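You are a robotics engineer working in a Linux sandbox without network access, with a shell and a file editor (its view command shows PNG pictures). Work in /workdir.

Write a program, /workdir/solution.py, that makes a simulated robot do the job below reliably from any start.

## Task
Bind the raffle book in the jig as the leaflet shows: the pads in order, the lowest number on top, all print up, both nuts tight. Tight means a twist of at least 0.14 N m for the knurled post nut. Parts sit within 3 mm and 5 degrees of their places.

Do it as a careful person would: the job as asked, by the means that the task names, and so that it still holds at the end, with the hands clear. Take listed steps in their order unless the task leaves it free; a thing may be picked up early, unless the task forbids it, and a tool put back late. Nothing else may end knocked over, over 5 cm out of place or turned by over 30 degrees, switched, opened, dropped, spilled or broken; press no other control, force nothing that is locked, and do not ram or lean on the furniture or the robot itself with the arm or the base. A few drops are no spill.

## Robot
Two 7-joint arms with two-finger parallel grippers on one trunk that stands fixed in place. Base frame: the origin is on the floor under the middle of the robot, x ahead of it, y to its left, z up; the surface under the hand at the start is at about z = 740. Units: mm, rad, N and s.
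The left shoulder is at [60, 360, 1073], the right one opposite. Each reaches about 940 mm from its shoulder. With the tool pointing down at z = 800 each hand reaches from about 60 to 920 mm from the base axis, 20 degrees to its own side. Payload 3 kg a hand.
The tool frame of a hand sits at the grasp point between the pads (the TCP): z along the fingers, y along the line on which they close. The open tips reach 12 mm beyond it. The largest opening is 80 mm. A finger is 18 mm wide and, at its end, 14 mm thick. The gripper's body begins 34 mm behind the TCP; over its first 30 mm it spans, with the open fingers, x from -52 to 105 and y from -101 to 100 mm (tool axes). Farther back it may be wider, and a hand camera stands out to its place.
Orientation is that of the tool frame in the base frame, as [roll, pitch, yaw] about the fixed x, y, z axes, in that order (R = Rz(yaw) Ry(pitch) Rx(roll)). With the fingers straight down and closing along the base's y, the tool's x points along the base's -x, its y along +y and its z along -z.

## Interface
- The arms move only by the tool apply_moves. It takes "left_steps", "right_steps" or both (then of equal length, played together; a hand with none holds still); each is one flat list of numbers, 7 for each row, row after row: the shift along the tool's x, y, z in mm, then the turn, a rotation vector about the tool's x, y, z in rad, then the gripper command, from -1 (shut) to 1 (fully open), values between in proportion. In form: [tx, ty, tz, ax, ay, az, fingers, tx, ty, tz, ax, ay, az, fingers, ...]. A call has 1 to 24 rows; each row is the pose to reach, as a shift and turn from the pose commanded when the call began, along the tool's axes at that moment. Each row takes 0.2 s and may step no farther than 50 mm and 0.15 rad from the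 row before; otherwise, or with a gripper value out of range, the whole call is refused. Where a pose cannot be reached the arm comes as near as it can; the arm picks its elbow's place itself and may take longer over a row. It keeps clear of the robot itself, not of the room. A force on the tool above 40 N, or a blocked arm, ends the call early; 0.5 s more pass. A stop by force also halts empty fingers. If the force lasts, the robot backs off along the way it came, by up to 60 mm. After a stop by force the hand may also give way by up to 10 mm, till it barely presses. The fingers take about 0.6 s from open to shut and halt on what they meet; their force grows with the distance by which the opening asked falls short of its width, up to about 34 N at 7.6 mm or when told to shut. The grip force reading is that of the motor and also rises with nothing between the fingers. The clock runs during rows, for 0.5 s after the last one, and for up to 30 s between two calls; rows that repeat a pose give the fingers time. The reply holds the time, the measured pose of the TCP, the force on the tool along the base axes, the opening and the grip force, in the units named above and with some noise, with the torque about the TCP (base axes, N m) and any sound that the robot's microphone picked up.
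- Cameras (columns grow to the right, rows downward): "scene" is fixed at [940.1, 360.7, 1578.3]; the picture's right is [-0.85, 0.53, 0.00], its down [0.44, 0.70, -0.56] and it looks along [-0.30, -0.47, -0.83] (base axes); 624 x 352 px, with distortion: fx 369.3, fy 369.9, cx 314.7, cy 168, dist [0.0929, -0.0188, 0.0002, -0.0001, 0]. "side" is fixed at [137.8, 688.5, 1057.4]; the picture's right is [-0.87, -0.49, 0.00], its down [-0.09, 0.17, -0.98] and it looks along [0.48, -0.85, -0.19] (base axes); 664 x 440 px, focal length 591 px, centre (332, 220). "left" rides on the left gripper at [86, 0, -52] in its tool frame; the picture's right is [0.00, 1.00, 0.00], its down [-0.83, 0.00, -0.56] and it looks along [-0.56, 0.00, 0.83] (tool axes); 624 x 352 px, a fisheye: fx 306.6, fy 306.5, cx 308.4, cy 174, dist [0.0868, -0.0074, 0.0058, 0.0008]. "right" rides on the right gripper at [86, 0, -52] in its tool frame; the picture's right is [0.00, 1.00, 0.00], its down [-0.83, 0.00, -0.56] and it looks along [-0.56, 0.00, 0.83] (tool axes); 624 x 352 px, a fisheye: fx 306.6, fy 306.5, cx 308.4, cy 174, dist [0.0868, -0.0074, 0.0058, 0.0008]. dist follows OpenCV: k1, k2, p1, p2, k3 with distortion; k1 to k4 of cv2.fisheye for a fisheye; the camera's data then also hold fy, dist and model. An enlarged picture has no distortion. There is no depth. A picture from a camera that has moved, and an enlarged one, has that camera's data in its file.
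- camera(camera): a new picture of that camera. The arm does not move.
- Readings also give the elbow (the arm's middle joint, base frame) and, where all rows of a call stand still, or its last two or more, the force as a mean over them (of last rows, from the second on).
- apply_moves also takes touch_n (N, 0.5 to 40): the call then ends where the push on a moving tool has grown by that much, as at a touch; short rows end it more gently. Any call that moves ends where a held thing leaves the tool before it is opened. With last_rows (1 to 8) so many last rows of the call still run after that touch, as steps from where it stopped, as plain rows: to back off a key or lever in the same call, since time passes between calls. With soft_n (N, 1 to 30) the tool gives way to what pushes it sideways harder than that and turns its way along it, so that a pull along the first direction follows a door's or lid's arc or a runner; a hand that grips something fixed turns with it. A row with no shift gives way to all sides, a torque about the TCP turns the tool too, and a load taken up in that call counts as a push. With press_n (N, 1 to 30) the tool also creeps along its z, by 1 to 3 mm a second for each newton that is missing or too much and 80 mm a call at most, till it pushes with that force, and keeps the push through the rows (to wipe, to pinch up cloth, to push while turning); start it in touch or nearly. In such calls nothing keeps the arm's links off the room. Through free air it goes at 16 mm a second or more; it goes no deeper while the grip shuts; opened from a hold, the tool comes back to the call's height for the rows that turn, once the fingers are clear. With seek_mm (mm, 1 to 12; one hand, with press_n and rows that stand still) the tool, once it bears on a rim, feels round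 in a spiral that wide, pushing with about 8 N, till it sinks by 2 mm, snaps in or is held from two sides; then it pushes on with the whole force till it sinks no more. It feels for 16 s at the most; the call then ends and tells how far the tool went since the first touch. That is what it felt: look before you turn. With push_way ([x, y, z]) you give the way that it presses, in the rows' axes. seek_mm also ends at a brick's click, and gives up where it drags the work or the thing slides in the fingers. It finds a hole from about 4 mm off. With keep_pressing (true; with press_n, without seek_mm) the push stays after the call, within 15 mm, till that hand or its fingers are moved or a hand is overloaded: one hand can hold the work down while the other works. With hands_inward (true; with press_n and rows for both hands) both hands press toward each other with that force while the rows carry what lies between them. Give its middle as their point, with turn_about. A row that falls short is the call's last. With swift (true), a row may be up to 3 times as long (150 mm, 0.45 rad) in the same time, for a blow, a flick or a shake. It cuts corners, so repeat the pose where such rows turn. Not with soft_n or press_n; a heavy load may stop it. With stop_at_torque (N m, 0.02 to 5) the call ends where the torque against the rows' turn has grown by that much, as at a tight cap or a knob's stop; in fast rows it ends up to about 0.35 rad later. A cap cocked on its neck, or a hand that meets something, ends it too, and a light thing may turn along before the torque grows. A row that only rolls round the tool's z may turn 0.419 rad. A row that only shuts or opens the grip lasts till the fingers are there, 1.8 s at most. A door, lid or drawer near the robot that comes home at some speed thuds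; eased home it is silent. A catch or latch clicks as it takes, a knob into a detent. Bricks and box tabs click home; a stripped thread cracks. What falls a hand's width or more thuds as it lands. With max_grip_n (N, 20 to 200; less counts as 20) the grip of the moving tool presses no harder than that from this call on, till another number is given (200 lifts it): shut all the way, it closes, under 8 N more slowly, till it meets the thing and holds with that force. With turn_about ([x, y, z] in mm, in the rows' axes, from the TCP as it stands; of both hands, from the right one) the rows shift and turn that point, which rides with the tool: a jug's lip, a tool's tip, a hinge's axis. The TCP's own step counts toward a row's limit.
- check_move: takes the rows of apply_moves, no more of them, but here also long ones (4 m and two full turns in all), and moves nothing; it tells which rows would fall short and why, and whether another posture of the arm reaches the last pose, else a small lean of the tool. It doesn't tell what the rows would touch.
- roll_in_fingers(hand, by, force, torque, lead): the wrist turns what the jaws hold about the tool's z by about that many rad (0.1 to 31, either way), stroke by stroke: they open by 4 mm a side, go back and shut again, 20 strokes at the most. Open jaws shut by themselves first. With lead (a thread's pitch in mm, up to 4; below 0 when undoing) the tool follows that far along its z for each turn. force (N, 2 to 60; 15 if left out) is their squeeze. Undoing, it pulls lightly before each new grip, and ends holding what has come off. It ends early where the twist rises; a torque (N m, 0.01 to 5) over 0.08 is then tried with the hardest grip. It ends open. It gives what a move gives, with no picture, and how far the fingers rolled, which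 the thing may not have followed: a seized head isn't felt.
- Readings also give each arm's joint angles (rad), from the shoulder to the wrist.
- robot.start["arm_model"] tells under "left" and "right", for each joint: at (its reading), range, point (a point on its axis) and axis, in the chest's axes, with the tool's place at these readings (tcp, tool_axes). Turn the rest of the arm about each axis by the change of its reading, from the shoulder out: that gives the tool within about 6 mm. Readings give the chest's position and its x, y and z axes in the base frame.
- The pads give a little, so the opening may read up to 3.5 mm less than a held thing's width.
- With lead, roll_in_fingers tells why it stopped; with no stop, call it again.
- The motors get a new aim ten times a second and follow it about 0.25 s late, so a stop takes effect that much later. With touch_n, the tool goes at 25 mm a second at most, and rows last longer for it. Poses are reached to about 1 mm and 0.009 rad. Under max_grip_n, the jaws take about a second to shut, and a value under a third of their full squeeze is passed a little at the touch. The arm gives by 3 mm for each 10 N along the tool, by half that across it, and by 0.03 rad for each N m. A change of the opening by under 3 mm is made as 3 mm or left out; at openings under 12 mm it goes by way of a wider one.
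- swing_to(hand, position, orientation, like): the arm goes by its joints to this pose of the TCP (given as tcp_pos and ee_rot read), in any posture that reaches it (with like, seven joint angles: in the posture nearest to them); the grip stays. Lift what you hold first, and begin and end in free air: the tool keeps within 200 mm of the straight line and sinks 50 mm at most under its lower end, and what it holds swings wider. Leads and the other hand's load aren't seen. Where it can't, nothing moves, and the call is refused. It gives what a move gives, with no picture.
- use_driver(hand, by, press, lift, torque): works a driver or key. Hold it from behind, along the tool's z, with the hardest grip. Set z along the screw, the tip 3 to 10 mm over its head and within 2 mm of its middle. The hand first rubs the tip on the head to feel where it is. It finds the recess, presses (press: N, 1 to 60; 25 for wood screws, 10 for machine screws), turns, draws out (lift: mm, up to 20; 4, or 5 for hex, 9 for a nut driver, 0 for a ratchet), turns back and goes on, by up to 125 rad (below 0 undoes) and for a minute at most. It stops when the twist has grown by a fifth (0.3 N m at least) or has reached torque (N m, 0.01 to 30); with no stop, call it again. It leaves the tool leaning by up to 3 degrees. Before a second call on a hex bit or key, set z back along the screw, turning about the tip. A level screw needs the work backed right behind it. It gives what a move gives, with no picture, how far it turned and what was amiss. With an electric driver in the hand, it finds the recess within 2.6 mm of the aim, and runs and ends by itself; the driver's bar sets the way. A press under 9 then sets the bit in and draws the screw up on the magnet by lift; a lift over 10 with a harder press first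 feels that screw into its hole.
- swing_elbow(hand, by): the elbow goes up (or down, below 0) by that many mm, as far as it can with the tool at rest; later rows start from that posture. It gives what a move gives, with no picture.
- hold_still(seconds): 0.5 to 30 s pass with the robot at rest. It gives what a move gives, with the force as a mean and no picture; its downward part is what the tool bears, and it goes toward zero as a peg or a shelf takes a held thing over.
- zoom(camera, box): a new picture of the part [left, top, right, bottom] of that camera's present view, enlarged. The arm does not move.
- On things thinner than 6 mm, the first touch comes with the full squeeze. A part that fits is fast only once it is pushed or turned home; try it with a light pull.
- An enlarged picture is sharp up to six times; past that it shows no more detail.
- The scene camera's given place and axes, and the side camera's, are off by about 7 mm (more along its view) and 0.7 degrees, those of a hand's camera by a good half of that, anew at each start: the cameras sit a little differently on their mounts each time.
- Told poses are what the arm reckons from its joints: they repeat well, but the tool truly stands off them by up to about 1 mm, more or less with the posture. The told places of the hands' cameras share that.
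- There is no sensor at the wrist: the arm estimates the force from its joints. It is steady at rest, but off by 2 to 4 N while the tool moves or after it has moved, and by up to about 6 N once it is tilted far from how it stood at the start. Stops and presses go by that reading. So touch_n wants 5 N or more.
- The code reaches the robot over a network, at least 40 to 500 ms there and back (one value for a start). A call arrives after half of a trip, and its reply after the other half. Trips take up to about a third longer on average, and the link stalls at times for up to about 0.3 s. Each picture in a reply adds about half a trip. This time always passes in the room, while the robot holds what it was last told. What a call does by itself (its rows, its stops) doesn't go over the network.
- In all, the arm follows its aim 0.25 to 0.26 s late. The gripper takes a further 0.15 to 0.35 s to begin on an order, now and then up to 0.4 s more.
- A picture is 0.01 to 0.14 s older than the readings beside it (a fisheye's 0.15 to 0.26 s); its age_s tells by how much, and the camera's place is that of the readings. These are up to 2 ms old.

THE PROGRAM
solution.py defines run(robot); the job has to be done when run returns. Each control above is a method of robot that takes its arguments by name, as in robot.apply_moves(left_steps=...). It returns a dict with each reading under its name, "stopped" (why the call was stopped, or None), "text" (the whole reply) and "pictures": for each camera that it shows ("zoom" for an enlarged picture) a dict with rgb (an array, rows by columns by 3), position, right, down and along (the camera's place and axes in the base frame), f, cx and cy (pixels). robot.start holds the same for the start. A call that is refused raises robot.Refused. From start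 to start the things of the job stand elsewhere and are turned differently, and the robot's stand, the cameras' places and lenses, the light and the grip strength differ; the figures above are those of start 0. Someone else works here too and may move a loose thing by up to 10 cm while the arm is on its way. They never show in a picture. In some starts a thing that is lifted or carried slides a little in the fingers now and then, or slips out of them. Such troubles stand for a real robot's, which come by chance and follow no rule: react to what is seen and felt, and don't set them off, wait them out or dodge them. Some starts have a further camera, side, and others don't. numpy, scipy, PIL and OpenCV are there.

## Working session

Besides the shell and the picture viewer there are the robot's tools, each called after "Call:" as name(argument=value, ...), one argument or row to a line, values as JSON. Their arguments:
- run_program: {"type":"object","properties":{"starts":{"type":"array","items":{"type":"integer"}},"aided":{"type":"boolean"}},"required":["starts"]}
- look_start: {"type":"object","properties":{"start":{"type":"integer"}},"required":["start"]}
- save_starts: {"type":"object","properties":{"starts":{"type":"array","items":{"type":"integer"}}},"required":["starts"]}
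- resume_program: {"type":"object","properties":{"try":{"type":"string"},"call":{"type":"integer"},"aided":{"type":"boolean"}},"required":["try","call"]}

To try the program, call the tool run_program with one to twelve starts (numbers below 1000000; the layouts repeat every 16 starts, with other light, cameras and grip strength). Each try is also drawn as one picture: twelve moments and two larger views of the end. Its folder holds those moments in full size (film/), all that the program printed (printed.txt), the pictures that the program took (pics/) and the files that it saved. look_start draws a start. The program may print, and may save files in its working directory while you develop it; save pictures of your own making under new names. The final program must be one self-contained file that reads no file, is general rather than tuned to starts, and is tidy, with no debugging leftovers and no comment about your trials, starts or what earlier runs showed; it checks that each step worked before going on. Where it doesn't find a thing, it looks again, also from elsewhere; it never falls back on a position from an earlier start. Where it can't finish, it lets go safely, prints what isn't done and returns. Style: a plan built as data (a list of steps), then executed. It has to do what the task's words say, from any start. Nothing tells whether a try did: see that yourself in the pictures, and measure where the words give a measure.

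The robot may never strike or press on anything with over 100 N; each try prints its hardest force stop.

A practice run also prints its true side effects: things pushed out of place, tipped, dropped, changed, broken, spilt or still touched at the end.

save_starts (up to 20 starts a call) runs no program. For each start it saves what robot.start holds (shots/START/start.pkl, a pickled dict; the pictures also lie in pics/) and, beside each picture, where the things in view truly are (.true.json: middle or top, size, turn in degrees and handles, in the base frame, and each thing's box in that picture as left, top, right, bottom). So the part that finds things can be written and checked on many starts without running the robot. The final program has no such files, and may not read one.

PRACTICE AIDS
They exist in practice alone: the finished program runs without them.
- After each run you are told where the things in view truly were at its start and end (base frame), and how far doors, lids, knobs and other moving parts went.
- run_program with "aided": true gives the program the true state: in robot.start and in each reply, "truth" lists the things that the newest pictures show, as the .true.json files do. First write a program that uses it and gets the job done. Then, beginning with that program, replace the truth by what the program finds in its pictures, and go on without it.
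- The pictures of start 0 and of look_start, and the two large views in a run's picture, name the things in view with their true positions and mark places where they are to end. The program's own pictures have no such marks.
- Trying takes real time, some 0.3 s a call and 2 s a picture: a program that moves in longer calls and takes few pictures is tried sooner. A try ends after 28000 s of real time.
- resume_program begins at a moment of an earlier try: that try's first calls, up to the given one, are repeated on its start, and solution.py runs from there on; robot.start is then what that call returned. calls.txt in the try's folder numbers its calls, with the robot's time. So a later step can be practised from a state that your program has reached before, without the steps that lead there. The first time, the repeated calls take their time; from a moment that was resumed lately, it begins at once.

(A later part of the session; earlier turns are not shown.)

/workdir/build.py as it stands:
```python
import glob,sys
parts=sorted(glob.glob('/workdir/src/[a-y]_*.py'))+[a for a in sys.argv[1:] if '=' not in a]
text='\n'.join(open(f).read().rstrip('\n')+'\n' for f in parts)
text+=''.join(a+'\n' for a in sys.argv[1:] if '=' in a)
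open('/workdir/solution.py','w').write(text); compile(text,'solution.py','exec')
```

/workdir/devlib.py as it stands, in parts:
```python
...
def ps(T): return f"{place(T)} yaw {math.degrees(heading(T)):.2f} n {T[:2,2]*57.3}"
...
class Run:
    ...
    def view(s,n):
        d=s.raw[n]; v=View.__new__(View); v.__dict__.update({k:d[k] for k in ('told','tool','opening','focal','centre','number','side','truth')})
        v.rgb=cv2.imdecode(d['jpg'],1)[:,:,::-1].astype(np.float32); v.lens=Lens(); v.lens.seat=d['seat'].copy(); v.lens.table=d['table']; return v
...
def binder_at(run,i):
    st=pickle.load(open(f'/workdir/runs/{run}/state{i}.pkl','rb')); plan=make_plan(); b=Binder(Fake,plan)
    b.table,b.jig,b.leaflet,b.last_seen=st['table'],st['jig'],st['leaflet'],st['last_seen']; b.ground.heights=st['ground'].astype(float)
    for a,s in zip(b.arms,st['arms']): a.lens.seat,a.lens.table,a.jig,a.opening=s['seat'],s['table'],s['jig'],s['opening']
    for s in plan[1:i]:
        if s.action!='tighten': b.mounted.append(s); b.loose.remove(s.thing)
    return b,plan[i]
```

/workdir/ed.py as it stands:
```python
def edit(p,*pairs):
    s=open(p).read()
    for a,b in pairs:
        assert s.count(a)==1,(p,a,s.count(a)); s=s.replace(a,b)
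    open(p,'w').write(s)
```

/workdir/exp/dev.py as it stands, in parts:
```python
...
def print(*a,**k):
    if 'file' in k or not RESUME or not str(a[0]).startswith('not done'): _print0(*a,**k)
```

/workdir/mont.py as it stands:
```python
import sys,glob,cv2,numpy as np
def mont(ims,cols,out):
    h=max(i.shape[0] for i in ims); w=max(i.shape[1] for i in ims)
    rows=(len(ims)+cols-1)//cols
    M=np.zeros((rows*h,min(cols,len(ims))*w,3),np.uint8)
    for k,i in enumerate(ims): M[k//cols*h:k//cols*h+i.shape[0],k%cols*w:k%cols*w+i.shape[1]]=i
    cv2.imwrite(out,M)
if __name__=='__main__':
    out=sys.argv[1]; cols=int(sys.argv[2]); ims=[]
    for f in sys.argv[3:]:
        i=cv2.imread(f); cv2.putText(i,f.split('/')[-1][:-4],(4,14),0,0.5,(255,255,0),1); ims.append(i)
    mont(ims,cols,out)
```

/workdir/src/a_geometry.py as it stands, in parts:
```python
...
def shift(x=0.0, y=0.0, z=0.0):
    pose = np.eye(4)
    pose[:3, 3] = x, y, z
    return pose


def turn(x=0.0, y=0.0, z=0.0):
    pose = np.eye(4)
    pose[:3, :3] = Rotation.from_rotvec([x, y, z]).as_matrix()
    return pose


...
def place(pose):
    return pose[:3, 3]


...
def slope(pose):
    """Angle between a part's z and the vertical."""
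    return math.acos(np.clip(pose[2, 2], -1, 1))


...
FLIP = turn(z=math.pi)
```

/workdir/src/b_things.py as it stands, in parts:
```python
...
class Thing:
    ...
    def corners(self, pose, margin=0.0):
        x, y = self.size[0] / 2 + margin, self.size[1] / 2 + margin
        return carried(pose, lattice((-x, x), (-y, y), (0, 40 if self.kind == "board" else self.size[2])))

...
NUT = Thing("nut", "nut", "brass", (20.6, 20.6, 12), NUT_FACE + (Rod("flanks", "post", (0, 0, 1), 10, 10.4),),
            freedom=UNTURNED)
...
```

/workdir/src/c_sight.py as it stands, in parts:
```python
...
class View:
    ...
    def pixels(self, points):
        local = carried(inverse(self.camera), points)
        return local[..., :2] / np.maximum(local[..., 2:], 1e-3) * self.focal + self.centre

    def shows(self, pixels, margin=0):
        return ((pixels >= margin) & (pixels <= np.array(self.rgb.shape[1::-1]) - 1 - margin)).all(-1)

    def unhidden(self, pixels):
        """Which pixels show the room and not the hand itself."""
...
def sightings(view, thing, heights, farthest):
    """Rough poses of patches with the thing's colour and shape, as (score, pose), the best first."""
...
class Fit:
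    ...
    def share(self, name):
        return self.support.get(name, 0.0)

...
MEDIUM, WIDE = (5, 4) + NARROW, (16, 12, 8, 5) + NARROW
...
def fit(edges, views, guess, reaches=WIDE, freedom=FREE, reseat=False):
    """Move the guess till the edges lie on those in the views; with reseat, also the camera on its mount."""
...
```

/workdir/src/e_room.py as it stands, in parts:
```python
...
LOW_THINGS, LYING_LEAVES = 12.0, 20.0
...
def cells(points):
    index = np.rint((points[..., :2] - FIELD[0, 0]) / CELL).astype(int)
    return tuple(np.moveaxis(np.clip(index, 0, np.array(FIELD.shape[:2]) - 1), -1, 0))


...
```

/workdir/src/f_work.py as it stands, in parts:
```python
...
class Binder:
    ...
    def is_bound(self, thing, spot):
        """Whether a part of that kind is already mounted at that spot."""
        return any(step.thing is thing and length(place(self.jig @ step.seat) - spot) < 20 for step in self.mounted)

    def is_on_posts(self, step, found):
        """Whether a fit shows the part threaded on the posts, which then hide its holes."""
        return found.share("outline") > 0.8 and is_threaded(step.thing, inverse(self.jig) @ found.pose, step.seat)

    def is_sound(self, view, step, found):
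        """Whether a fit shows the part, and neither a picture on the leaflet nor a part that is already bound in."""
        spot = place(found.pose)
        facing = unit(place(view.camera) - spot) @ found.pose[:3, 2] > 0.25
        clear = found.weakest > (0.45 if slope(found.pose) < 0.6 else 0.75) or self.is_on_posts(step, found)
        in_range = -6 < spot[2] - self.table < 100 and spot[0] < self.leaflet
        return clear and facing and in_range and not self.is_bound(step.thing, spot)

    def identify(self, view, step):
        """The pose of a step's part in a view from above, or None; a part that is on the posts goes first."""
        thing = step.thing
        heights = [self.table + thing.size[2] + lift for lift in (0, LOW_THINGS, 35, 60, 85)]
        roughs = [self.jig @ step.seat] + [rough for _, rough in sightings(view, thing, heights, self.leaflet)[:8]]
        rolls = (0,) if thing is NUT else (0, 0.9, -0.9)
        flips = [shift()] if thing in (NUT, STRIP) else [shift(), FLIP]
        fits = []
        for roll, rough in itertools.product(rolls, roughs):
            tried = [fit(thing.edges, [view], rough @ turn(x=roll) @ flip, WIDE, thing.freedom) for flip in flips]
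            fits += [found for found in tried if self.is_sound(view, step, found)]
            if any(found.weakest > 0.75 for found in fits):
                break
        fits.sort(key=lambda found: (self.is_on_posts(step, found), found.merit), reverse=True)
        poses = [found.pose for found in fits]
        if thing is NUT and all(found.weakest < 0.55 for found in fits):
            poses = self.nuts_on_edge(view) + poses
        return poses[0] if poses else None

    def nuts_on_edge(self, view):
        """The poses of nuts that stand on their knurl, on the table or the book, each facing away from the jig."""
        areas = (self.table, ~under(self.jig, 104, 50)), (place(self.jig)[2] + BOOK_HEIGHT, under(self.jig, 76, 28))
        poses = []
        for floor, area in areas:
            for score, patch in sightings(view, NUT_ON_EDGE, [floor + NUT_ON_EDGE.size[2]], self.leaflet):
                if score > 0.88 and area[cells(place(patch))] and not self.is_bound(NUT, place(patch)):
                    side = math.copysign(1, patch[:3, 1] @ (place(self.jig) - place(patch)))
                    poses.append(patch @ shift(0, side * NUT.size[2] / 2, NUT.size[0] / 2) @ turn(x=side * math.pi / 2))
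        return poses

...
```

```bash
cd /workdir && cat src/a_geometry.py src/b_things.py
```

```text
"""Bind the raffle book: back board, six pads, cover, clamp strip and two nuts.

Poses are 4 x 4 matrices in the base frame; lengths are in mm, angles in rad.
A part's frame lies under its middle: x along it, y toward its holes, z up.
"""
import copy
import functools
import itertools
import math
from dataclasses import dataclass

import cv2
import numpy as np
from scipy.spatial.transform import Rotation

# ------------------------------------------------------------------ geometry


def shift(x=0.0, y=0.0, z=0.0):
    pose = np.eye(4)
    pose[:3, 3] = x, y, z
    return pose


def turn(x=0.0, y=0.0, z=0.0):
    pose = np.eye(4)
    pose[:3, :3] = Rotation.from_rotvec([x, y, z]).as_matrix()
    return pose


def about(point, rotation):
    """The rotation, made about a point."""
    return shift(*point) @ rotation @ shift(*-np.asarray(point))


def inverse(pose):
    return np.linalg.inv(pose)


def carried(pose, points):
    return np.asarray(points, float) @ pose[:3, :3].T + pose[:3, 3]


def place(pose):
    return pose[:3, 3]


def rotvec(pose):
    return Rotation.from_matrix(pose[:3, :3]).as_rotvec()


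def length(vectors):
    return np.linalg.norm(vectors, axis=-1)


def unit(vectors):
    return vectors / (length(vectors)[..., None] + 1e-12)


def wrapped(angle):
    return (angle + math.pi) % math.tau - math.pi


def heading(pose):
    return math.atan2(pose[1, 0], pose[0, 0])


def slope(pose):
    """Angle between a part's z and the vertical."""
    return math.acos(np.clip(pose[2, 2], -1, 1))


def levelled(pose):
    return shift(*place(pose)) @ turn(z=heading(pose))


def is_alike(pose, other):
    return length(place(pose) - place(other)) < 12 and length(rotvec(inverse(pose) @ other)) < 0.3


def lattice(*axes):
    return np.array(list(itertools.product(*axes)), float)


def span(low, high, step):
    return np.linspace(low, high, max(2, math.ceil((high - low) / step) + 1))


DOWN = turn(y=math.pi)
FLIP = turn(z=math.pi)

# -------------------------------------------------------------------- things

# Brightness, log(red / green) and log(blue / green), each less that of the table; then their spreads.
COLOURS = {
    "table": ((-0.10, 0.00, 0.00), (0.35, 0.07, 0.07)),
    "wood": ((0.22, 0.58, -0.22), (0.35, 0.10, 0.08)),
    "red": ((-0.36, 1.20, 0.20), (0.35, 0.28, 0.10)),
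    "brass": ((0.45, 0.42, -0.52), (0.30, 0.09, 0.15)),
    "post": ((0.00, 0.45, -0.65), (0.50, 0.18, 0.28)),
    "steel": ((0.70, 0.23, 0.20), (0.45, 0.09, 0.09)),
    "orange": ((0.46, 0.60, -0.39), (0.25, 0.13, 0.07)),
    "blue": ((0.62, 0.02, 0.37), (0.30, 0.09, 0.09)),
    "green": ((0.55, -0.05, -0.07), (0.20, 0.07, 0.06)),
    "pink": ((0.65, 0.59, 0.33), (0.30, 0.13, 0.09)),
    "yellow": ((0.55, 0.32, -0.60), (0.30, 0.09, 0.12)),
    "white": ((0.80, 0.26, 0.15), (0.30, 0.08, 0.08)),
}

POSTS, HOLE_Y, HOLE_RADIUS = (-50.0, 50.0), 17.5, 3.2
POST_TOP, POST_RADIUS = 74.0, 2.5
JIG_HEIGHT, FENCE_HEIGHT, BOOK_HEIGHT = 12.0, 8.0, 56.0
LEAFLET_RISE = 1.37
FINGERTIP, TIP_GAP = 12.0, 0.8

# How far a fit may move a pose: mm along, and rad about, its own axes.
FREE = (30, 30, 30, 0.5, 0.5, 0.5)
LEVEL = (30, 30, 30, 2e-4, 2e-4, 0.5)
SLIDING = (30, 30, 0.01, 2e-4, 2e-4, 0.5)
STEADY = (0.2, 0.2, 0.2, 2e-4, 2e-4, 0.003)
UNTURNED = (30, 30, 30, 2e-4, 2e-4, 2e-4)
SHIFTING = (30, 30, 0.01, 2e-4, 2e-4, 2e-4)
BETWEEN_JAWS = (0.005, 30, 30, 2e-4, 2e-4, 2e-4)


@dataclass(frozen=True)
class Outline:
    """The edges of a level rectangle, the top of a slab of that depth."""
    name: str
    colour: str
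    middle: tuple
    half: tuple
    depth: float

    def trace(self, eye):
        rows = []
        for axis, sign in itertools.product((0, 1), (-1, 1)):
            out, along = np.eye(3)[axis] * sign, np.eye(3)[1 - axis]
            reach = self.half[1 - axis] - 2
            steps = span(-reach, reach, min(4.0, reach / 3))[:, None]
            rows += [(point, along, out) for point in self.middle + out * self.half[axis] + steps * along]
        return np.array(rows)


@dataclass(frozen=True)
class Ring:
    """The rim of a level disc (sign 1) or hole (sign -1)."""
    name: str
    colour: str
    middle: tuple
    radius: float
    sign: int = 1
    depth: float = 0.0

    def trace(self, eye):
        angle = np.linspace(0, math.tau, 16 if self.radius < 6 else 40, endpoint=False)
        out = np.c_[np.cos(angle), np.sin(angle), 0 * angle]
        return np.stack([self.middle + self.radius * out, np.cross([0, 0, 1], out), self.sign * out], 1)


@dataclass(frozen=True)
class Rod:
    """The two flanks of an upright cylinder, as seen from the eye."""
    name: str
    colour: str
    foot: tuple
    height: float
    radius: float
    depth: float = 0.0

    def trace(self, eye):
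        toward = (eye - self.foot) * [1, 1, 0]
        if length(toward) < 3 * self.radius:
            return np.zeros((0, 3, 3))
        bearing, aside = math.atan2(toward[1], toward[0]), math.acos(self.radius / length(toward))
        outs = [np.array([math.cos(a), math.sin(a), 0]) for a in (bearing - aside, bearing + aside)]
        return np.array([(self.foot + self.radius * out + [0, 0, z], (0, 0, 1), out)
                         for out in outs for z in span(0, self.height, min(3.0, self.height / 6))])


@dataclass(frozen=True)
class Dome:
    """The upper half of a ball's silhouette, as seen from the eye."""
    name: str
    colour: str
    middle: tuple
    radius: float
    depth: float = 0.0

    def trace(self, eye):
        sight = unit(self.middle - eye)
        side = unit(np.cross(sight, [0, 0, 1]))
        angle = np.linspace(-1.1, 1.1, 11)[:, None]
        out = np.cos(angle) * np.cross(side, sight) + np.sin(angle) * side
        return np.stack([self.middle + self.radius * out, np.cross(sight, out), out], 1)


@dataclass(frozen=True)
class Thing:
    name: str
    kind: str
    colour: str
    size: tuple
    edges: tuple
    hole_y: float = 0.0
    freedom: tuple = FREE

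    def corners(self, pose, margin=0.0):
        x, y = self.size[0] / 2 + margin, self.size[1] / 2 + margin
        return carried(pose, lattice((-x, x), (-y, y), (0, 40 if self.kind == "board" else self.size[2])))

    def underside(self, pose):
        return carried(pose, lattice(*(span(-side / 2, side / 2, 4) for side in self.size[:2]), (0,)))

    def settled(self, pose):
        """The pose, made level if it nearly is."""
        return levelled(pose) if np.ptp(self.underside(pose)[:, 2]) < 4 else pose


def slab_edges(colour, size):
    return (Outline("outline", colour, (0, 0, size[2]), (size[0] / 2, size[1] / 2), size[2]),)


def post_flanks(low, posts=POSTS):
    """The posts' flanks from that height up."""
    return tuple(Rod("posts", "post", (x, HOLE_Y, low), POST_TOP - 3 - low, POST_RADIUS) for x in posts)


def post_tips(posts):
    return tuple(Dome("tips", "post", (x, HOLE_Y, POST_TOP - 2.45), POST_RADIUS) for x in posts)


def leaf(name, kind, colour, size, hole_y=HOLE_Y):
    """A flat part that is threaded on the posts."""
    holes = tuple(Ring("holes", colour, (x, hole_y, size[2]), HOLE_RADIUS, -1) for x in POSTS)
    return Thing(name, kind, colour, size, slab_edges(colour, size) + holes, hole_y)


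def pad(colour):
    return leaf(f"{colour} pad", "pad", colour, (150, 55, 8))


JIG = Thing("jig", "jig", "wood", (208, 99, 0), (
    Outline("outline", "wood", (0, 0, -1.55), (104.7, 49.65), JIG_HEIGHT),
    *(Ring("screws", "steel", (x, y, 0.8), 3.9) for x in (-95, 95) for y in (-38, 38))), freedom=LEVEL)
BOARD = Thing("back board", "board", "red", (152, 56, 4), slab_edges("red", (152, 56, 4)) + post_flanks(10))
COVER = leaf("cover", "cover", "red", (152, 56, 4))
STRIP = leaf("clamp strip", "strip", "steel", (140, 18, 5), hole_y=0.0)
NUT_FACE = Ring("outline", "brass", (0, 0, 12), 10.3, depth=12), Ring("holes", "brass", (0, 0, 12), 2.6, -1)
NUT = Thing("nut", "nut", "brass", (20.6, 20.6, 12), NUT_FACE + (Rod("flanks", "post", (0, 0, 1), 10, 10.4),),
            freedom=UNTURNED)
NUT_ON_EDGE = Thing("nut", "nut", "post", (20.6, 12, 16), ())


def hand_boxes(opening):
    """The hand as boxes in the tool frame, each as (low corner, high corner); the fingertips come first."""
    half = opening / 2
    return np.array([
        ((-9, half, -8), (9, half + 14, FINGERTIP)), ((-9, -half - 14, -8), (9, -half, FINGERTIP)),
        ((-10, half, -34), (10, half + 26, -8)), ((-10, -half - 26, -34), (10, -half, -8)),
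        ((-26, -102, -44), (26, 102, -34)), ((-32, -102, -105), (32, 102, -44)),
        ((-52, -17, -80), (-28, 17, -38)), ((70, -15, -70), (105, 15, -33)), ((25, -6, -90), (80, 6, -50))], float)
```

```bash
cd /workdir && cat src/c_sight.py
```

```text
# --------------------------------------------------------------------- sight


def tones(rgb):
    log = np.log(np.maximum(rgb, 0) + 8)
    return np.stack([log.mean(-1), log[..., 0] - log[..., 1], log[..., 2] - log[..., 1]], -1)


def likeness(tone, middle, spread):
    return np.exp(-0.5 * np.square((tone - np.float32(middle)) / np.float32(spread)).sum(-1))


def table_tone(rgb):
    tone = tones(rgb[::4, ::4].astype(np.float32)).reshape(-1, 3)
    green = (tone[:, 1] < -0.08) & (tone[:, 2] < 0.0)
    return np.median(tone[green] if green.any() else tone, axis=0)


class Lens:
    """What is learnt about one hand's camera: its true seat on its mount, and how it sees the table."""

    def __init__(self):
        self.seat = np.eye(4)
        self.table = None


class View:
    """An enlarged picture with the poses of the camera and the tool that took it, and the tool's opening."""

    def __init__(self, picture, lens, tool, opening):
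        self.lens, self.tool, self.opening = lens, tool, opening
        self.rgb = cv2.GaussianBlur(np.asarray(picture["rgb"], np.float32), (0, 0), 0.7)
        self.focal, self.centre = picture["f"], np.array([picture["cx"], picture["cy"]]) - 0.5
        axes = np.array([picture["right"], picture["down"], picture["along"]]).T
        self.told = shift(*picture["position"]) @ turn(*Rotation.from_matrix(axes).as_rotvec())
        if lens.table is None:
            lens.table = table_tone(self.rgb)

    @property
    def camera(self):
        return self.told @ self.lens.seat

    def brightened(self, gain):
        view = copy.copy(self)
        view.rgb = self.rgb * gain
        return view

    def pixels(self, points):
        local = carried(inverse(self.camera), points)
        return local[..., :2] / np.maximum(local[..., 2:], 1e-3) * self.focal + self.centre

    def shows(self, pixels, margin=0):
        return ((pixels >= margin) & (pixels <= np.array(self.rgb.shape[1::-1]) - 1 - margin)).all(-1)

    def unhidden(self, pixels):
        """Which pixels show the room and not the hand itself."""
        mask = np.ones(self.rgb.shape[:2], np.uint8)
        for low, high in hand_boxes(self.opening)[:5]:
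            corners = self.pixels(carried(self.tool, lattice(*zip(low - 3, high + 3))))
            cv2.fillConvexPoly(mask, cv2.convexHull(np.clip(corners, -9999, 9999).astype(np.int32)), 0)
        column, row = np.moveaxis(np.clip(pixels, 0, np.array(mask.shape[::-1]) - 1).astype(int), -1, 0)
        return self.shows(pixels) & (mask[row, column] > 0)

    def sample(self, pixels):
        grid = np.clip(pixels, -9, 9999).astype(np.float32)
        grid = grid.reshape(-1, grid.shape[-2], 2)
        rgb = cv2.remap(self.rgb, grid, None, cv2.INTER_LINEAR, borderMode=cv2.BORDER_REPLICATE)
        return rgb.reshape(pixels.shape[:-1] + (3,))

    def tone(self, rgb):
        return tones(rgb) - self.lens.table

    def likeness(self, colour, points):
        pixels = self.pixels(points)
        return likeness(self.tone(self.sample(pixels)), *COLOURS[colour]) * self.shows(pixels)


CELL = 2.0
FIELD = np.stack(np.meshgrid(np.arange(230, 981, CELL), np.arange(-640, 561, CELL), indexing="ij"), -1)


def field_at(z):
    """The work area as a grid of points at one height."""
    return np.dstack([FIELD, np.full(FIELD.shape[:2], z)])


def footprint(size, angle, grow):
    """A mask, in cells, of a thing lying at that angle."""
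    n = math.ceil((math.hypot(*size[:2]) / 2 + 14) / CELL)
    x, y = np.mgrid[-n:n + 1, -n:n + 1] * CELL
    if size[0] == size[1]:
        return (np.hypot(x, y) <= size[0] / 2 + grow).astype(np.float32)
    along, across = x * math.cos(angle) + y * math.sin(angle), y * math.cos(angle) - x * math.sin(angle)
    return ((abs(along) <= size[0] / 2 + grow) & (abs(across) <= size[1] / 2 + grow)).astype(np.float32)


def sightings(view, thing, heights, farthest):
    """Rough poses of patches with the thing's colour and shape, as (score, pose), the best first."""
    found = []
    angles = [0.0] if thing is NUT else np.arange(0, math.pi, math.pi / 36)
    for z in heights:
        points = field_at(z)
        rows, columns = np.nonzero(view.shows(view.pixels(points)))
        if not rows.size:
            continue
        points = points[rows.min():rows.max() + 1, columns.min():columns.max() + 1]
        like = np.minimum(1.5 * view.likeness(thing.colour, points), 1).astype(np.float32)
        scores = []
        for angle in angles:
            face = footprint(thing.size, angle, -1)
            rim = footprint(thing.size, angle, 9) - footprint(thing.size, angle, 3)
            kernel = face / face.sum() - rim / rim.sum()
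            scores.append(cv2.filter2D(like, -1, kernel, borderType=cv2.BORDER_CONSTANT))
        best, which = np.max(scores, 0) * (points[..., 0] < farthest), np.argmax(scores, 0)
        for _ in range(3):
            cell = np.unravel_index(best.argmax(), best.shape)
            pose = shift(*points[cell]) @ turn(z=angles[which[cell]]) @ shift(z=-thing.size[2])
            found.append((float(best[cell]), pose))
            best[length(points - points[cell]) < 0.3 * thing.size[0] + 8] = 0
    return sorted((item for item in found if item[0] > 0.2), key=lambda item: -item[0])


def match_edge(view, edge, pose, reach):
    """Look across one edge of a thing, up to reach mm each way, for the border of its colour.

    Gives the edge's points in view, their normals in the picture, the pixels found and how sure each is.
    """
    eye = carried(inverse(pose), place(view.camera))
    point, along, out = edge.trace(eye).transpose(1, 0, 2)
    flank = edge.depth * (unit(eye - point) * out).sum(-1)
    at = view.pixels(carried(pose, point))
    keep = view.shows(at, 4) & ((flank < 1.0) | (reach < 1.3))
    if not keep.any():
        return np.zeros((0, 3)), np.zeros((0, 2)), np.zeros((0, 2)), np.zeros(0)
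    points, at = carried(pose, point[keep]), at[keep]
    tangent = unit(view.pixels(carried(pose, point + 0.1 * along))[keep] - at)
    normal = tangent[:, ::-1] * [1, -1]
    normal *= np.sign(((view.pixels(carried(pose, point + 0.1 * out))[keep] - at) * normal).sum(-1))[:, None]
    per_mm = view.focal / np.median(carried(inverse(view.camera), points)[:, 2])
    far = max(3, round(reach * per_mm))
    window = int(np.clip(0.4 * far, 2, max(2, (4 if isinstance(edge, Outline) else 1.5) * per_mm)))
    steps = np.arange(-far - window, far + window + 2) - 0.5
    line = at[:, None] + steps[:, None] * normal[:, None]
    profile = sum(view.sample(line + side * tangent[:, None]) for side in (-1, 0, 1)) / 3
    total = np.cumsum(np.pad(profile, ((0, 0), (1, 0), (0, 0))), axis=1)
    means = (total[:, window:] - total[:, :-window]) / window
    inner, outer = means[:, :-window], means[:, window:]
    contrast = length(inner - outer)
    middle, spread = COLOURS[edge.colour]
    tone_in, tone_out = view.tone(inner), view.tone(outer)
    akin = likeness(tone_in, middle, spread) > 0.1
    if akin.any():
        middle = np.median(tone_in[akin], axis=0)
    like_in, like_out = (likeness(t, middle, np.multiply(spread, 1.3)) for t in (tone_in, tone_out))
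    offset = np.arange(-far - 1, far + 2)
    sure = np.minimum(1.5 * like_in, 1) * (1 - 0.75 * like_out) * contrast ** 2 / (contrast ** 2 + 12 ** 2)
    peak = (contrast >= np.roll(contrast, 1, 1)) & (contrast > np.roll(contrast, -1, 1)) & (abs(offset) <= far)
    best = np.clip((sure * peak * (1 - 0.4 * (offset / far) ** 2)).argmax(1), 1, len(offset) - 2)
    rows = np.arange(len(at))
    before, top, after = (contrast[rows, best + i] for i in (-1, 0, 1))
    fine = np.clip(0.5 * (before - after) / np.minimum(before - 2 * top + after, -1e-6), -0.5, 0.5)
    return points, normal, at + (offset[best] + fine)[:, None] * normal, (sure * peak)[rows, best]


@dataclass
class Fit:
    """A pose, and for each kind of edge in view the share of its points that were found there."""
    pose: np.ndarray
    support: dict

    def share(self, name):
        return self.support.get(name, 0.0)

    @property
    def weakest(self):
        return min(self.support.values(), default=0.0)

    @property
    def merit(self):
        return self.share("outline") + sum(self.support.values())


NARROW = (3, 2, 1.2, 0.8, 0.8)
MEDIUM, WIDE = (5, 4) + NARROW, (16, 12, 8, 5) + NARROW
SEAT = (5, 5, 5, 0.01, 0.01, 0.01)


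def fit(edges, views, guess, reaches=WIDE, freedom=FREE, reseat=False):
    """Move the guess till the edges lie on those in the views; with reseat, also the camera on its mount."""
    pose, lens = guess, views[0].lens
    stiffness = 1 / np.square(freedom + SEAT)
    support = {}
    for reach in reaches:
        matches = [(view, edge.name, *match_edge(view, edge, pose, reach)) for view in views for edge in edges
                   if reach < 6 or getattr(edge, "radius", 9) > 6 or len(edges) < 3]
        matches = [(view, name, carried(inverse(pose), points), *rest) for view, name, points, *rest in matches]
        for _ in range(3):
            normal_matrix = np.diag(stiffness)
            stray = inverse(guess) @ pose
            pull = stiffness * np.r_[place(stray), rotvec(stray), place(lens.seat), rotvec(lens.seat)]
            support = {}
            for view, name, points, normal, found, sure in matches:
                in_camera = inverse(view.camera) @ pose
                local = carried(in_camera, points)
                scale = view.focal / np.maximum(local[:, 2], 1.0)
                miss = ((view.pixels(carried(pose, points)) - found) * normal).sum(-1)
                way = np.c_[normal, -(normal * local[:, :2]).sum(-1) * scale / view.focal] * scale[:, None]
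                own = way @ in_camera[:3, :3]
                slopes = np.c_[own, np.cross(points, own), -way * reseat, -np.cross(local, way) * reseat]
                slack = np.maximum(0.3 * reach * scale, 0.7)
                weight = sure * (sure > 0.08) / (1 + (miss / slack) ** 2) ** 2 / (0.5 * slack) ** 2
                normal_matrix += slopes.T @ (slopes * weight[:, None])
                pull += slopes.T @ (miss * weight)
                support.setdefault(name, []).extend((sure > 0.12) & (abs(miss) < np.maximum(0.4 * scale, 1.0)))
            step = -np.linalg.solve(normal_matrix, pull)
            pose = pose @ shift(*step[:3]) @ turn(*step[3:6])
            if reseat:
                lens.seat = lens.seat @ shift(*step[6:9]) @ turn(*step[9:])
    return Fit(pose, {name: float(np.mean(hits)) for name, hits in support.items() if hits})


def refit(edges, view, guess, freedom):
    """The best fit near a guess: searched ever wider, and as if in the hand's shadow, till one is plainly right."""
    fits = []
    for reaches, gain in itertools.product((NARROW, MEDIUM, WIDE), (1.0, 1.6, 2.4)):
        fits.append(fit(edges, [view.brightened(gain)], guess, reaches, freedom))
        if fits[-1].weakest > 0.8:
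            break
    return max(fits, key=lambda found: found.merit)


def shows_print(view, thing, pose):
    """Whether the upper face of a pad or the cover is the printed one."""
    points = lattice(span(-65, 65, 2), np.arange(-20, 6, 2), thing.size[2:])
    brightness = tones(view.sample(view.pixels(carried(pose, points))))[:, 0]
    return np.percentile(abs(np.diff(brightness)), 85) > 0.05
```

```bash
cd /workdir && cat src/d_arms.py; cat t32.py
```

```text
# ---------------------------------------------------------------------- arms


class Trouble(Exception):
    """Something did not go as meant; the step can be tried again."""


SHOULDER = np.array([60.0, 360.0, 0.0])
REACH, WRIST_BACK, WRIST_ASIDE = 712.0, 207.0, 88.0
TWIST_LIMIT = 2.62
ROW_SHIFT, ROW_TURN, ROW_ROLL, ROWS_PER_CALL = 40.0, 0.14, 0.4, 22
FULL_OPENING = 80.0
TOUCH, PRESS = 6.0, 8.0
LIGHT_GRIP, FULL_GRIP = 20.0, 200.0
SCATTER = np.diag(np.square([0.32] * 3 + [0.003] * 3))
UNSURE = np.diag(np.square([2.0] * 3 + [0.01] * 3))
CAMERA = shift(86, 0, -52) @ turn(y=-0.595)


def upright(yaw):
    """The tool with its fingers straight down."""
    return turn(z=yaw) @ DOWN


def lean_of(tool):
    """The rotation vector that tips a tool from straight down to its pose."""
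    return unit(np.cross([0, 0, -1], tool[:3, 2])) * slope(DOWN @ tool)


def raised(pose, by):
    return shift(z=by) @ pose


def adjoint(pose):
    rotation = pose[:3, :3]
    return np.block([[rotation, np.cross(place(pose), rotation.T).T], [np.zeros((3, 3)), rotation]])


class Arm:
    """One arm, its gripper and its camera.

    Rows count from the commanded pose, which is never told. aim is the estimate of it, kept by a Kalman
    filter from the readings, which scatter round it; doubt is that estimate's covariance.
    """

    def __init__(self, robot, side):
        self.robot, self.side = robot, side
        self.sign = 1 if side == "left" else -1
        start = robot.start
        self.shoulder = start["chest position"] + SHOULDER * [1, self.sign, 1] @ np.array(start["chest axes"])
        self.fisheye = start["pictures"][side]
        self.lens = Lens()
        self.jig = None
        self.rest(start)
        self.opening = self.width

    def read(self, reply):
        self.pose = shift(*reply[f"{self.side}_tcp_pos"])
        self.pose[:3, :3] = Rotation.from_euler("xyz", reply[f"{self.side}_ee_rot"]).as_matrix()
        self.width = reply[f"{self.side}_width"]

    def rest(self, reply):
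        """Take in a reply after which the commanded pose is known only from the reading."""
        self.read(reply)
        self.aim, self.doubt = self.pose, UNSURE

    def follow(self, reply, goal):
        """Take in a reply to rows that ran to their end."""
        self.read(reply)
        carry = adjoint(inverse(goal) @ self.aim)
        doubt = carry @ self.doubt @ carry.T
        miss = np.r_[place(inverse(goal) @ self.pose), rotvec(inverse(goal) @ self.pose)]
        if miss @ np.linalg.solve(doubt + SCATTER, miss) > 40:
            return self.rest(reply)
        gain = doubt @ np.linalg.inv(doubt + SCATTER)
        mend = gain @ miss
        self.aim, self.doubt = goal @ shift(*mend[:3]) @ turn(*mend[3:]), doubt - gain @ doubt + SCATTER / 200

    def azimuth(self, point):
        return math.atan2(point[1] - self.shoulder[1], point[0] - self.shoulder[0])

    def middle_yaw(self, point):
        """The tool's yaw at a point when the last joint is in the middle of its range."""
        return self.azimuth(point) - self.sign * math.pi / 4

    def twist(self, tool):
        yaw = heading(turn(*-lean_of(tool)) @ tool @ DOWN)
        return wrapped(yaw - self.middle_yaw(place(tool)))

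    def stretch(self, tool):
        wrist = place(tool) - WRIST_BACK * tool[:3, 2] - self.shoulder
        along = wrist @ tool[:3, 2]
        return math.hypot(along, length(wrist - along * tool[:3, 2]) - WRIST_ASIDE)

    def reaches(self, tool):
        return self.stretch(tool) < REACH and abs(self.twist(tool)) < TWIST_LIMIT

    def strain(self, tool):
        return (self.stretch(tool) / REACH) ** 4 + 0.3 * abs(self.twist(tool))

    def holds(self, width):
        return width - 4 < self.width < width + 3

    def path(self, goal, stride):
        """Poses from the aim to the goal, turning the way round that the last joint allows."""
        first, last = (np.r_[place(pose), lean_of(pose), self.twist(pose) + self.middle_yaw(place(pose))]
                       for pose in (self.aim, goal))
        way = last - first
        count = max(1, length(way[:3]) / stride, (1.6 * length(way[3:6]) + abs(way[6])) / ROW_TURN)
        return [shift(*at[:3]) @ turn(*at[3:6]) @ upright(at[6])
                for at in np.linspace(first, last, math.ceil(count) + 1)[1:]]

    def play(self, poses, **options):
        """Run through poses; gives the reason of an early stop, or None."""
        for first in range(0, len(poses), ROWS_PER_CALL):
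            batch = poses[first:first + ROWS_PER_CALL]
            steps = [inverse(self.aim) @ pose for pose in batch]
            fingers = 2 * min(self.opening / FULL_OPENING, 1.0) - 1
            rows = [float(value) for step in steps for value in (*place(step), *rotvec(step), fingers)]
            reply = self.robot.apply_moves(**{f"{self.side}_steps": rows}, **options)
            if reply["stopped"]:
                self.rest(reply)
                if "left the tool" in reply["stopped"]:
                    raise Trouble("the part slipped out of the fingers")
                return reply["stopped"]
            self.follow(reply, batch[-1])
        return None

    def drive(self, poses):
        """Run through poses to their end."""
        stop = self.play(poses)
        if stop:
            raise Trouble(f"the {self.side} arm was stopped: {stop}")

    def go(self, goal, stride=ROW_SHIFT):
        """Move through free air."""
        for _ in range(3):
            self.drive(self.path(goal, stride) + [goal])
            off = inverse(goal) @ self.pose
            if length(place(off)) < 3 and length(rotvec(off)) < 0.02:
                return
        raise Trouble(f"the {self.side} arm falls short of its goal")

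    def feel(self, goal, stride, touch=TOUCH):
        """Move till the goal or a touch; gives how far short of the goal the tool has stopped."""
        stop = self.play(self.path(goal, stride), touch_n=touch)
        return length(place(goal) - place(self.pose)) if stop else 0.0

    def alight(self, goal):
        """Feel down to a pose and rest just clear of whatever is touched; gives how far over the pose that is."""
        if not self.feel(raised(goal, 3), 3):
            self.feel(raised(goal, -1.5), 1.0)
        short = max(0.0, place(self.pose)[2] + TIP_GAP - place(goal)[2])
        self.go(raised(goal, short))
        return short

    def press(self, poses, **options):
        """Run through poses while pressing down."""
        self.play(poses, press_n=PRESS, **options)
        self.aim, self.doubt = self.pose, UNSURE

    def seek(self, width):
        """Feel round till the held part sinks in."""
        self.press([self.aim] * 2, seek_mm=width)

    def drag(self, move):
        self.press(self.path(shift(*move) @ self.aim, 6), push_way=(-self.aim[2, :3]).tolist())

    def roll(self, angle, sink=0.0):
        """Shift along the tool's z, then turn about it."""
        start = self.aim @ shift(z=sink)
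        self.drive([start @ turn(z=part) for part in np.sign(angle) * span(0, abs(angle), ROW_ROLL)])

    def grip(self, opening, force=FULL_GRIP):
        self.opening = opening
        self.play([self.aim] * 2, max_grip_n=force)

    def rise(self, z, stride=ROW_SHIFT):
        if place(self.aim)[2] < z - 2:
            self.go(raised(self.aim, z - place(self.aim)[2]), stride)

    def travel(self, goal, height):
        """Go to a pose, crossing the table no lower than that height."""
        if length((place(goal) - place(self.aim))[:2]) > 6 or length(rotvec(inverse(self.aim) @ goal)) > 0.1:
            self.rise(height)
            if place(goal)[2] < height - 2:
                self.go(raised(goal, height - place(goal)[2]))
        self.go(goal)

    def look(self, points):
        """An enlarged picture that takes in these points."""
        lens = self.fisheye
        local = carried(inverse(self.pose @ CAMERA), points)
        angle = np.arctan2(length(local[:, :2]), local[:, 2])
        radius = lens["f"] * angle * (1 + lens["dist"][0] * angle ** 2)
        pixels = radius[:, None] * unit(local[:, [1, 0]] * [1, -1]) + [lens["cx"], lens["cy"]]
        low, high = pixels.min(0) - 12, pixels.max(0) + 12
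        size = np.array(lens["rgb"].shape[1::-1])
        top, bottom = np.clip(low[1], 0, size[1] - 20), np.clip(high[1], 20, size[1])
        half = max(55, (high[0] - low[0]) / 2, *(abs(row - (top + bottom) / 2) for row in (low[1], high[1])))
        half = min(half, 260)
        middle = np.clip((low[0] + high[0]) / 2, half, size[0] - half)
        box = [int(value) for value in (middle - half, top, middle + half, bottom)]
        picture = self.robot.zoom(camera=self.side, box=box)["pictures"]["zoom"]
        return View(picture, self.lens, self.pose, self.width)

    def viewpoint(self, target, distance, yaw=0.0, tilt=0.595, aside=0.0):
        """A tool pose from which the camera looks at the target, leaned toward the shoulder if need be.

        yaw counts from the arm's azimuth, toward the roomier side; at the default tilt the camera looks down.
        """
        azimuth = self.azimuth(target)
        camera = shift(*target) @ upright(azimuth - self.sign * yaw) @ turn(aside, tilt) @ turn(y=-0.595)
        tool = camera @ shift(z=-distance) @ inverse(CAMERA)
        across = np.array([math.sin(azimuth), -math.cos(azimuth), 0])
        for lean in np.arange(0, 0.9, 0.05):
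            leaned = about(target, turn(*lean * across)) @ tool
            if self.reaches(leaned):
                return leaned
        return None

# re-run identify on all logged find views and compare with what was found then
from devlib import *
import sys,glob,re
for f in sorted(sum((glob.glob(f'runs/{p}*/log.txt') for p in sys.argv[1:]),[])):
    name=f.split('/')[1]; R=Run(name); step=None; infind=None; n_same=0; t0=time.time()
    bycall={d['call']:n for n,d in R.raw.items()}
    for l in open(f):
        m=re.match(r'\[ *(\d+) t *[\d.]+\] *(.*)',l)
        if not m: continue
        c,s=int(m[1]),m[2]
        if s.startswith('==== STEP'): step=int(s.split()[2])
        if s.startswith('find '): infind=c
        if infind is not None and (s.startswith('=> find') or 'nowhere' in s):
            b,st=binder_at(name,step); old=np.array(list(map(float,re.search(r'\[(.*?)\]',s)[1].split()))) if s.startswith('=>') else None
            for cc in range(infind+1,c+1):
                if cc in bycall:
                    v=R.view(bycall[cc])
                    if place(v.camera)[2]>1100: continue
                    p=b.identify(v,st); was=old if cc==c else None
                    if (p is None)!=(was is None) or (p is not None and length(place(p)-was)>2.5):
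                        print(name,st.title,'v',v.number,'was',was,'now',None if p is None else ps(p))
                    else: n_same+=1
            infind=None
    print(name,'same',n_same,f'{time.time()-t0:.0f}s',flush=True)
```

```bash
cd /workdir && python - <<'EOF'
from ed import edit
edit('src/f_work.py',
('''        clear = found.weakest > (0.45 if slope(found.pose) < 0.6 else 0.75) or self.is_on_posts(step, found)
''','''        least = min(found.weakest, found.share("outline"))
        clear = least > (0.45 if slope(found.pose) < 0.6 else 0.75) or self.is_on_posts(step, found)
'''),
('''        thing = step.thing
        heights = [self.table + thing.size[2] + lift for lift in (0, LOW_THINGS, 35, 60, 85)]
        roughs = [self.jig @ step.seat] + [rough for _, rough in sightings(view, thing, heights, self.leaflet)[:8]]
''','''        thing = step.thing
        seated = fit(thing.edges, [view], self.jig @ step.seat, WIDE, thing.freedom)
        if self.is_on_posts(step, seated) and view.shows(view.pixels(thing.corners(seated.pose))).all():
            return seated.pose
        heights = [self.table + thing.size[2] + lift for lift in (0, LOW_THINGS, 35, 60, 85)]
        roughs = [rough for _, rough in sightings(view, thing, heights, self.leaflet)[:6]]
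'''),
('''        fits.sort(key=lambda found: (self.is_on_posts(step, found), found.merit), reverse=True)
        poses = [found.pose for found in fits]
''','''        poses = [found.pose for found in sorted(fits, key=lambda found: -found.merit)]
'''),
('''                if score > 0.88 and area[cells(place(patch))] and not self.is_bound(NUT, place(patch)):
''','''                whole = view.unhidden(view.pixels(NUT.corners(patch, 4))).all()
                if score > 0.88 and whole and area[cells(place(patch))] and not self.is_bound(NUT, place(patch)):
'''))
EOF
python build.py && (python t32.py 036_start11 > /tmp/t32a.txt 2>&1 & python t32.py 036_start12 029 > /tmp/t32b.txt 2>&1 ; wait); cat /tmp/t32a.txt /tmp/t32b.txt
```

```text
036_start112 thread the cover on the posts v 69 was None now [ 604.69 -121.01  803.14] yaw -89.69 n [ 0.05 -1.11]
036_start112 thread the cover on the posts v 70 was None now [ 635.48 -138.52  751.38] yaw -83.50 n [-12.41 -12.96]
036_start112 thread the cover on the posts v 73 was None now [ 604.72 -120.66  803.58] yaw -89.76 n [ 0.14 -0.14]
036_start112 thread the cover on the posts v 74 was None now [ 604.66 -121.15  803.45] yaw -89.73 n [-0.21 -1.08]
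036_start112 thread the cover on the posts v 76 was None now [ 604.62 -120.52  803.18] yaw -89.78 n [0.27 0.01]
036_start112 thread the cover on the posts v 78 was None now [ 604.71 -120.89  803.1 ] yaw -89.72 n [-0.11 -0.99]
036_start112 thread the cover on the posts v 79 was None now [ 604.94 -120.75  802.34] yaw -89.78 n [0.01 0.39]
036_start112 thread the cover on the posts v 81 was None now [ 604.39 -120.45  803.1 ] yaw -89.78 n [0.   0.11]
036_start112 thread the cover on the posts v 84 was None now [ 604.41 -120.75  803.56] yaw -89.80 n [-0.35 -0.58]
036_start112 thread the cover on the posts v 85 was None now [ 604.5  -120.67  803.24] yaw -89.78 n [-0.   -0.15]
036_start112 thread the cover on the posts v 87 was None now [ 604.7  -120.51  803.2 ] yaw -89.79 n [-0.09 -0.36]
036_start112 thread the cover on the posts v 89 was None now [ 604.45 -120.73  803.39] yaw -89.85 n [ 0.36 -0.38]
036_start112 thread the cover on the posts v 90 was None now [ 604.62 -120.47  802.94] yaw -89.76 n [ 0.12 -0.13]
036_start112 thread the cover on the posts v 92 was None now [ 604.99 -120.35  803.6 ] yaw -89.68 n [0.16 0.22]
036_start112 thread the cover on the posts v 93 was None now [ 604.45 -120.69  803.5 ] yaw -89.74 n [ 0.12 -0.03]
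036_start112 thread the cover on the posts v 95 was None now [ 604.83 -120.31  803.63] yaw -89.67 n [ 0.25 -0.03]
036_start112 thread the cover on the posts v 96 was None now [ 605.01 -120.33  803.86] yaw -89.65 n [0.4  0.33]
036_start112 thread the cover on the posts v 97 was None now [ 604.96 -120.62  803.82] yaw -89.64 n [ 0.2  -0.24]
036_start112 thread the cover on the posts v 98 was None now [ 604.86 -120.86  803.8 ] yaw -89.66 n [0.03 0.17]
036_start112 thread the cover on the posts v 100 was None now [ 604.79 -120.51  803.97] yaw -89.67 n [ 0.33 -0.3 ]
036_start112 thread the cover on the posts v 101 was None now [ 605.04 -120.5   803.35] yaw -89.75 n [0.16 0.2 ]
036_start112 thread the cover on the posts v 103 was None now [ 604.92 -120.83  803.67] yaw -89.57 n [-0.01 -1.45]
036_start112 thread the cover on the posts v 105 was None now [ 604.91 -120.32  803.86] yaw -89.69 n [-0.13 -0.51]
036_start112 thread the cover on the posts v 106 was None now [ 605.1  -120.61  803.75] yaw -89.82 n [ 0.22 -0.26]
036_start112 thread the cover on the posts v 108 was None now [ 604.97 -120.03  803.86] yaw -89.63 n [0.22 0.28]
036_start112 thread the cover on the posts v 111 was None now [ 604.84 -120.61  803.84] yaw -89.51 n [0.08 0.36]
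036_start112 thread the cover on the posts v 112 was None now [ 605.05 -120.1   803.88] yaw -89.66 n [ 0.25 -0.14]
036_start112 thread the cover on the posts v 114 was None now [ 605.   -120.42  803.58] yaw -89.79 n [ 0.15 -0.35]
036_start112 thread the cover on the posts v 116 was None now [ 605.05 -120.56  803.83] yaw -89.72 n [ 0.45 -0.35]
036_start112 same 16 15s
036_start113 same 13 10s
036_start114 same 13 10s
036_start115 same 13 10s
036_start116 same 15 14s
036_start117 put a nut on the right post v 145 was None now [592.   -10.   818.99] yaw 0.00 n [ 0.  57.3]
036_start117 put a nut on the right post v 161 was None now [592.   -10.   818.99] yaw 0.00 n [ 0.  57.3]
036_start117 put a nut on the right post v 171 was None now [592.   -10.   818.99] yaw 0.00 n [ 0.  57.3]
036_start117 put a nut on the right post v 172 was [591.51  -7.29 812.28] now None
036_start117 same 57 46s
036_start118 same 16 19s
036_start119 put a nut on the left post v 81 was [ 707.   -207.4   739.51] now [622.89 -70.57 816.87] yaw -90.01 n [ 0.05 -0.03]
036_start119 same 24 15s
029_start109 same 23 7s
036_start120 same 12 9s
036_start121 same 15 11s
036_start122 same 15 11s
036_start123 same 15 10s
```

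```bash
cd /workdir && cat devlib.py && cat > t40.py <<'EOF'
from devlib import *
R=Run('036_start112'); b,st=binder_at('036_start112',8); v=R.view(70)
thing=st.thing
seated=fit(thing.edges,[v],b.jig@st.seat,WIDE,thing.freedom); print('seated',ps(seated.pose),seated.support, v.shows(v.pixels(thing.corners(seated.pose))))
heights = [b.table + thing.size[2] + lift for lift in (0, LOW_THINGS, 35, 60, 85)]
for sc,rough in sightings(v, thing, heights, b.leaflet)[:6]:
  for roll in (0,0.9,-0.9):
    for flip in (shift(),FLIP):
        f=fit(thing.edges,[v],rough@turn(x=roll)@flip,WIDE,thing.freedom)
        if b.is_sound(v,st,f): print(round(sc,2),roll,ps(f.pose),f.support)
cv2.imwrite('v/a.png',v.rgb[...,::-1].clip(0,255).astype(np.uint8))
EOF
python t40.py
```

```text
import glob,pickle,time
exec(''.join(open(f).read() for f in sorted(glob.glob('/workdir/src/[a-y]_*.py'))))
np.set_printoptions(precision=2,suppress=True,linewidth=220)
from mont import mont
def draw(view,items,k=1):
    im=cv2.resize(np.clip(view.rgb,0,255).astype(np.uint8)[:,:,::-1],None,fx=k,fy=k,interpolation=cv2.INTER_CUBIC).copy()
    for edges,pose,col in items:
        eye=carried(inverse(pose),place(view.camera))
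        for e in edges:
            t=e.trace(eye)
            for u in view.pixels(carried(pose,t[:,0])):
                if abs(u).max()<5000: cv2.circle(im,tuple(((u+.5)*k*16-8).round().astype(int).tolist()),14,col,-1,cv2.LINE_AA,4)
    return im
def ps(T): return f"{place(T)} yaw {math.degrees(heading(T)):.2f} n {T[:2,2]*57.3}"
def views_of(path,side,lens=None):
    lens=lens or Lens(); out={}
    for l in pickle.load(open(path,'rb')):
        if l['side']!=side: continue
        v=View.__new__(View); v.__dict__.update(l); v.rgb=v.rgb.astype(np.float32); v.lens=lens
        if lens.table is None: lens.table=table_tone(v.rgb)
        out[l['tag']]=v
    return out
def stream(path):
    with open(path,'rb') as f:
        while True:
            try: yield pickle.load(f)
            except EOFError: return
class Run:
    def __init__(s,name):
        s.raw={d['number']:d for d in stream(f'/workdir/runs/{name}/views.pkl')}; s.fits={d['n']:d for d in stream(f'/workdir/runs/{name}/fits.pkl')}
    def view(s,n):
        d=s.raw[n]; v=View.__new__(View); v.__dict__.update({k:d[k] for k in ('told','tool','opening','focal','centre','number','side','truth')})
        v.rgb=cv2.imdecode(d['jpg'],1)[:,:,::-1].astype(np.float32); v.lens=Lens(); v.lens.seat=d['seat'].copy(); v.lens.table=d['table']; return v
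    def edges(s,n): return [globals()[t](**k) for t,k in s.fits[n]['edges']]
    def show(s,n,k=1):
        f=s.fits[n]; im=draw(s.view(f['views'][-1]),[(s.edges(n),f['pose'],(255,255,0))],k); cv2.putText(im,f"#{n} v{f['views'][-1]}",(5,20),0,.6,(0,255,255),2); return im
def crop(v,p,mm,size=400,items=()):
    c=v.pixels(np.array([p]))[0]; r=mm*v.focal/carried(inverse(v.camera),p)[2]; k=size/2/r
    w=View.__new__(View); w.__dict__.update(v.__dict__); w.focal=v.focal*k; w.centre=(v.centre-c)*k+size/2
    w.rgb=cv2.warpAffine(v.rgb,np.array([[k,0,size/2-k*c[0]],[0,k,size/2-k*c[1]]]),(size,size),flags=cv2.INTER_CUBIC)
    return draw(w,items)
class Fake:
    start=pickle.load(open('/workdir/shots/0/start.pkl','rb')); Refused=KeyError
def binder_at(run,i):
    st=pickle.load(open(f'/workdir/runs/{run}/state{i}.pkl','rb')); plan=make_plan(); b=Binder(Fake,plan)
    b.table,b.jig,b.leaflet,b.last_seen=st['table'],st['jig'],st['leaflet'],st['last_seen']; b.ground.heights=st['ground'].astype(float)
    for a,s in zip(b.arms,st['arms']): a.lens.seat,a.lens.table,a.jig,a.opening=s['seat'],s['table'],s['jig'],s['opening']
    for s in plan[1:i]:
        if s.action!='tighten': b.mounted.append(s); b.loose.remove(s.thing)
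    return b,plan[i]
seated [ 609.05 -118.99  803.38] yaw -88.87 n [-9.96  6.74] {'outline': 0.19642857142857142, 'holes': 0.75} [ True  True False False  True  True False False]
0.6 -0.9 [ 635.48 -138.52  751.38] yaw -83.50 n [-12.41 -12.96] {'outline': 0.8135593220338984}
```

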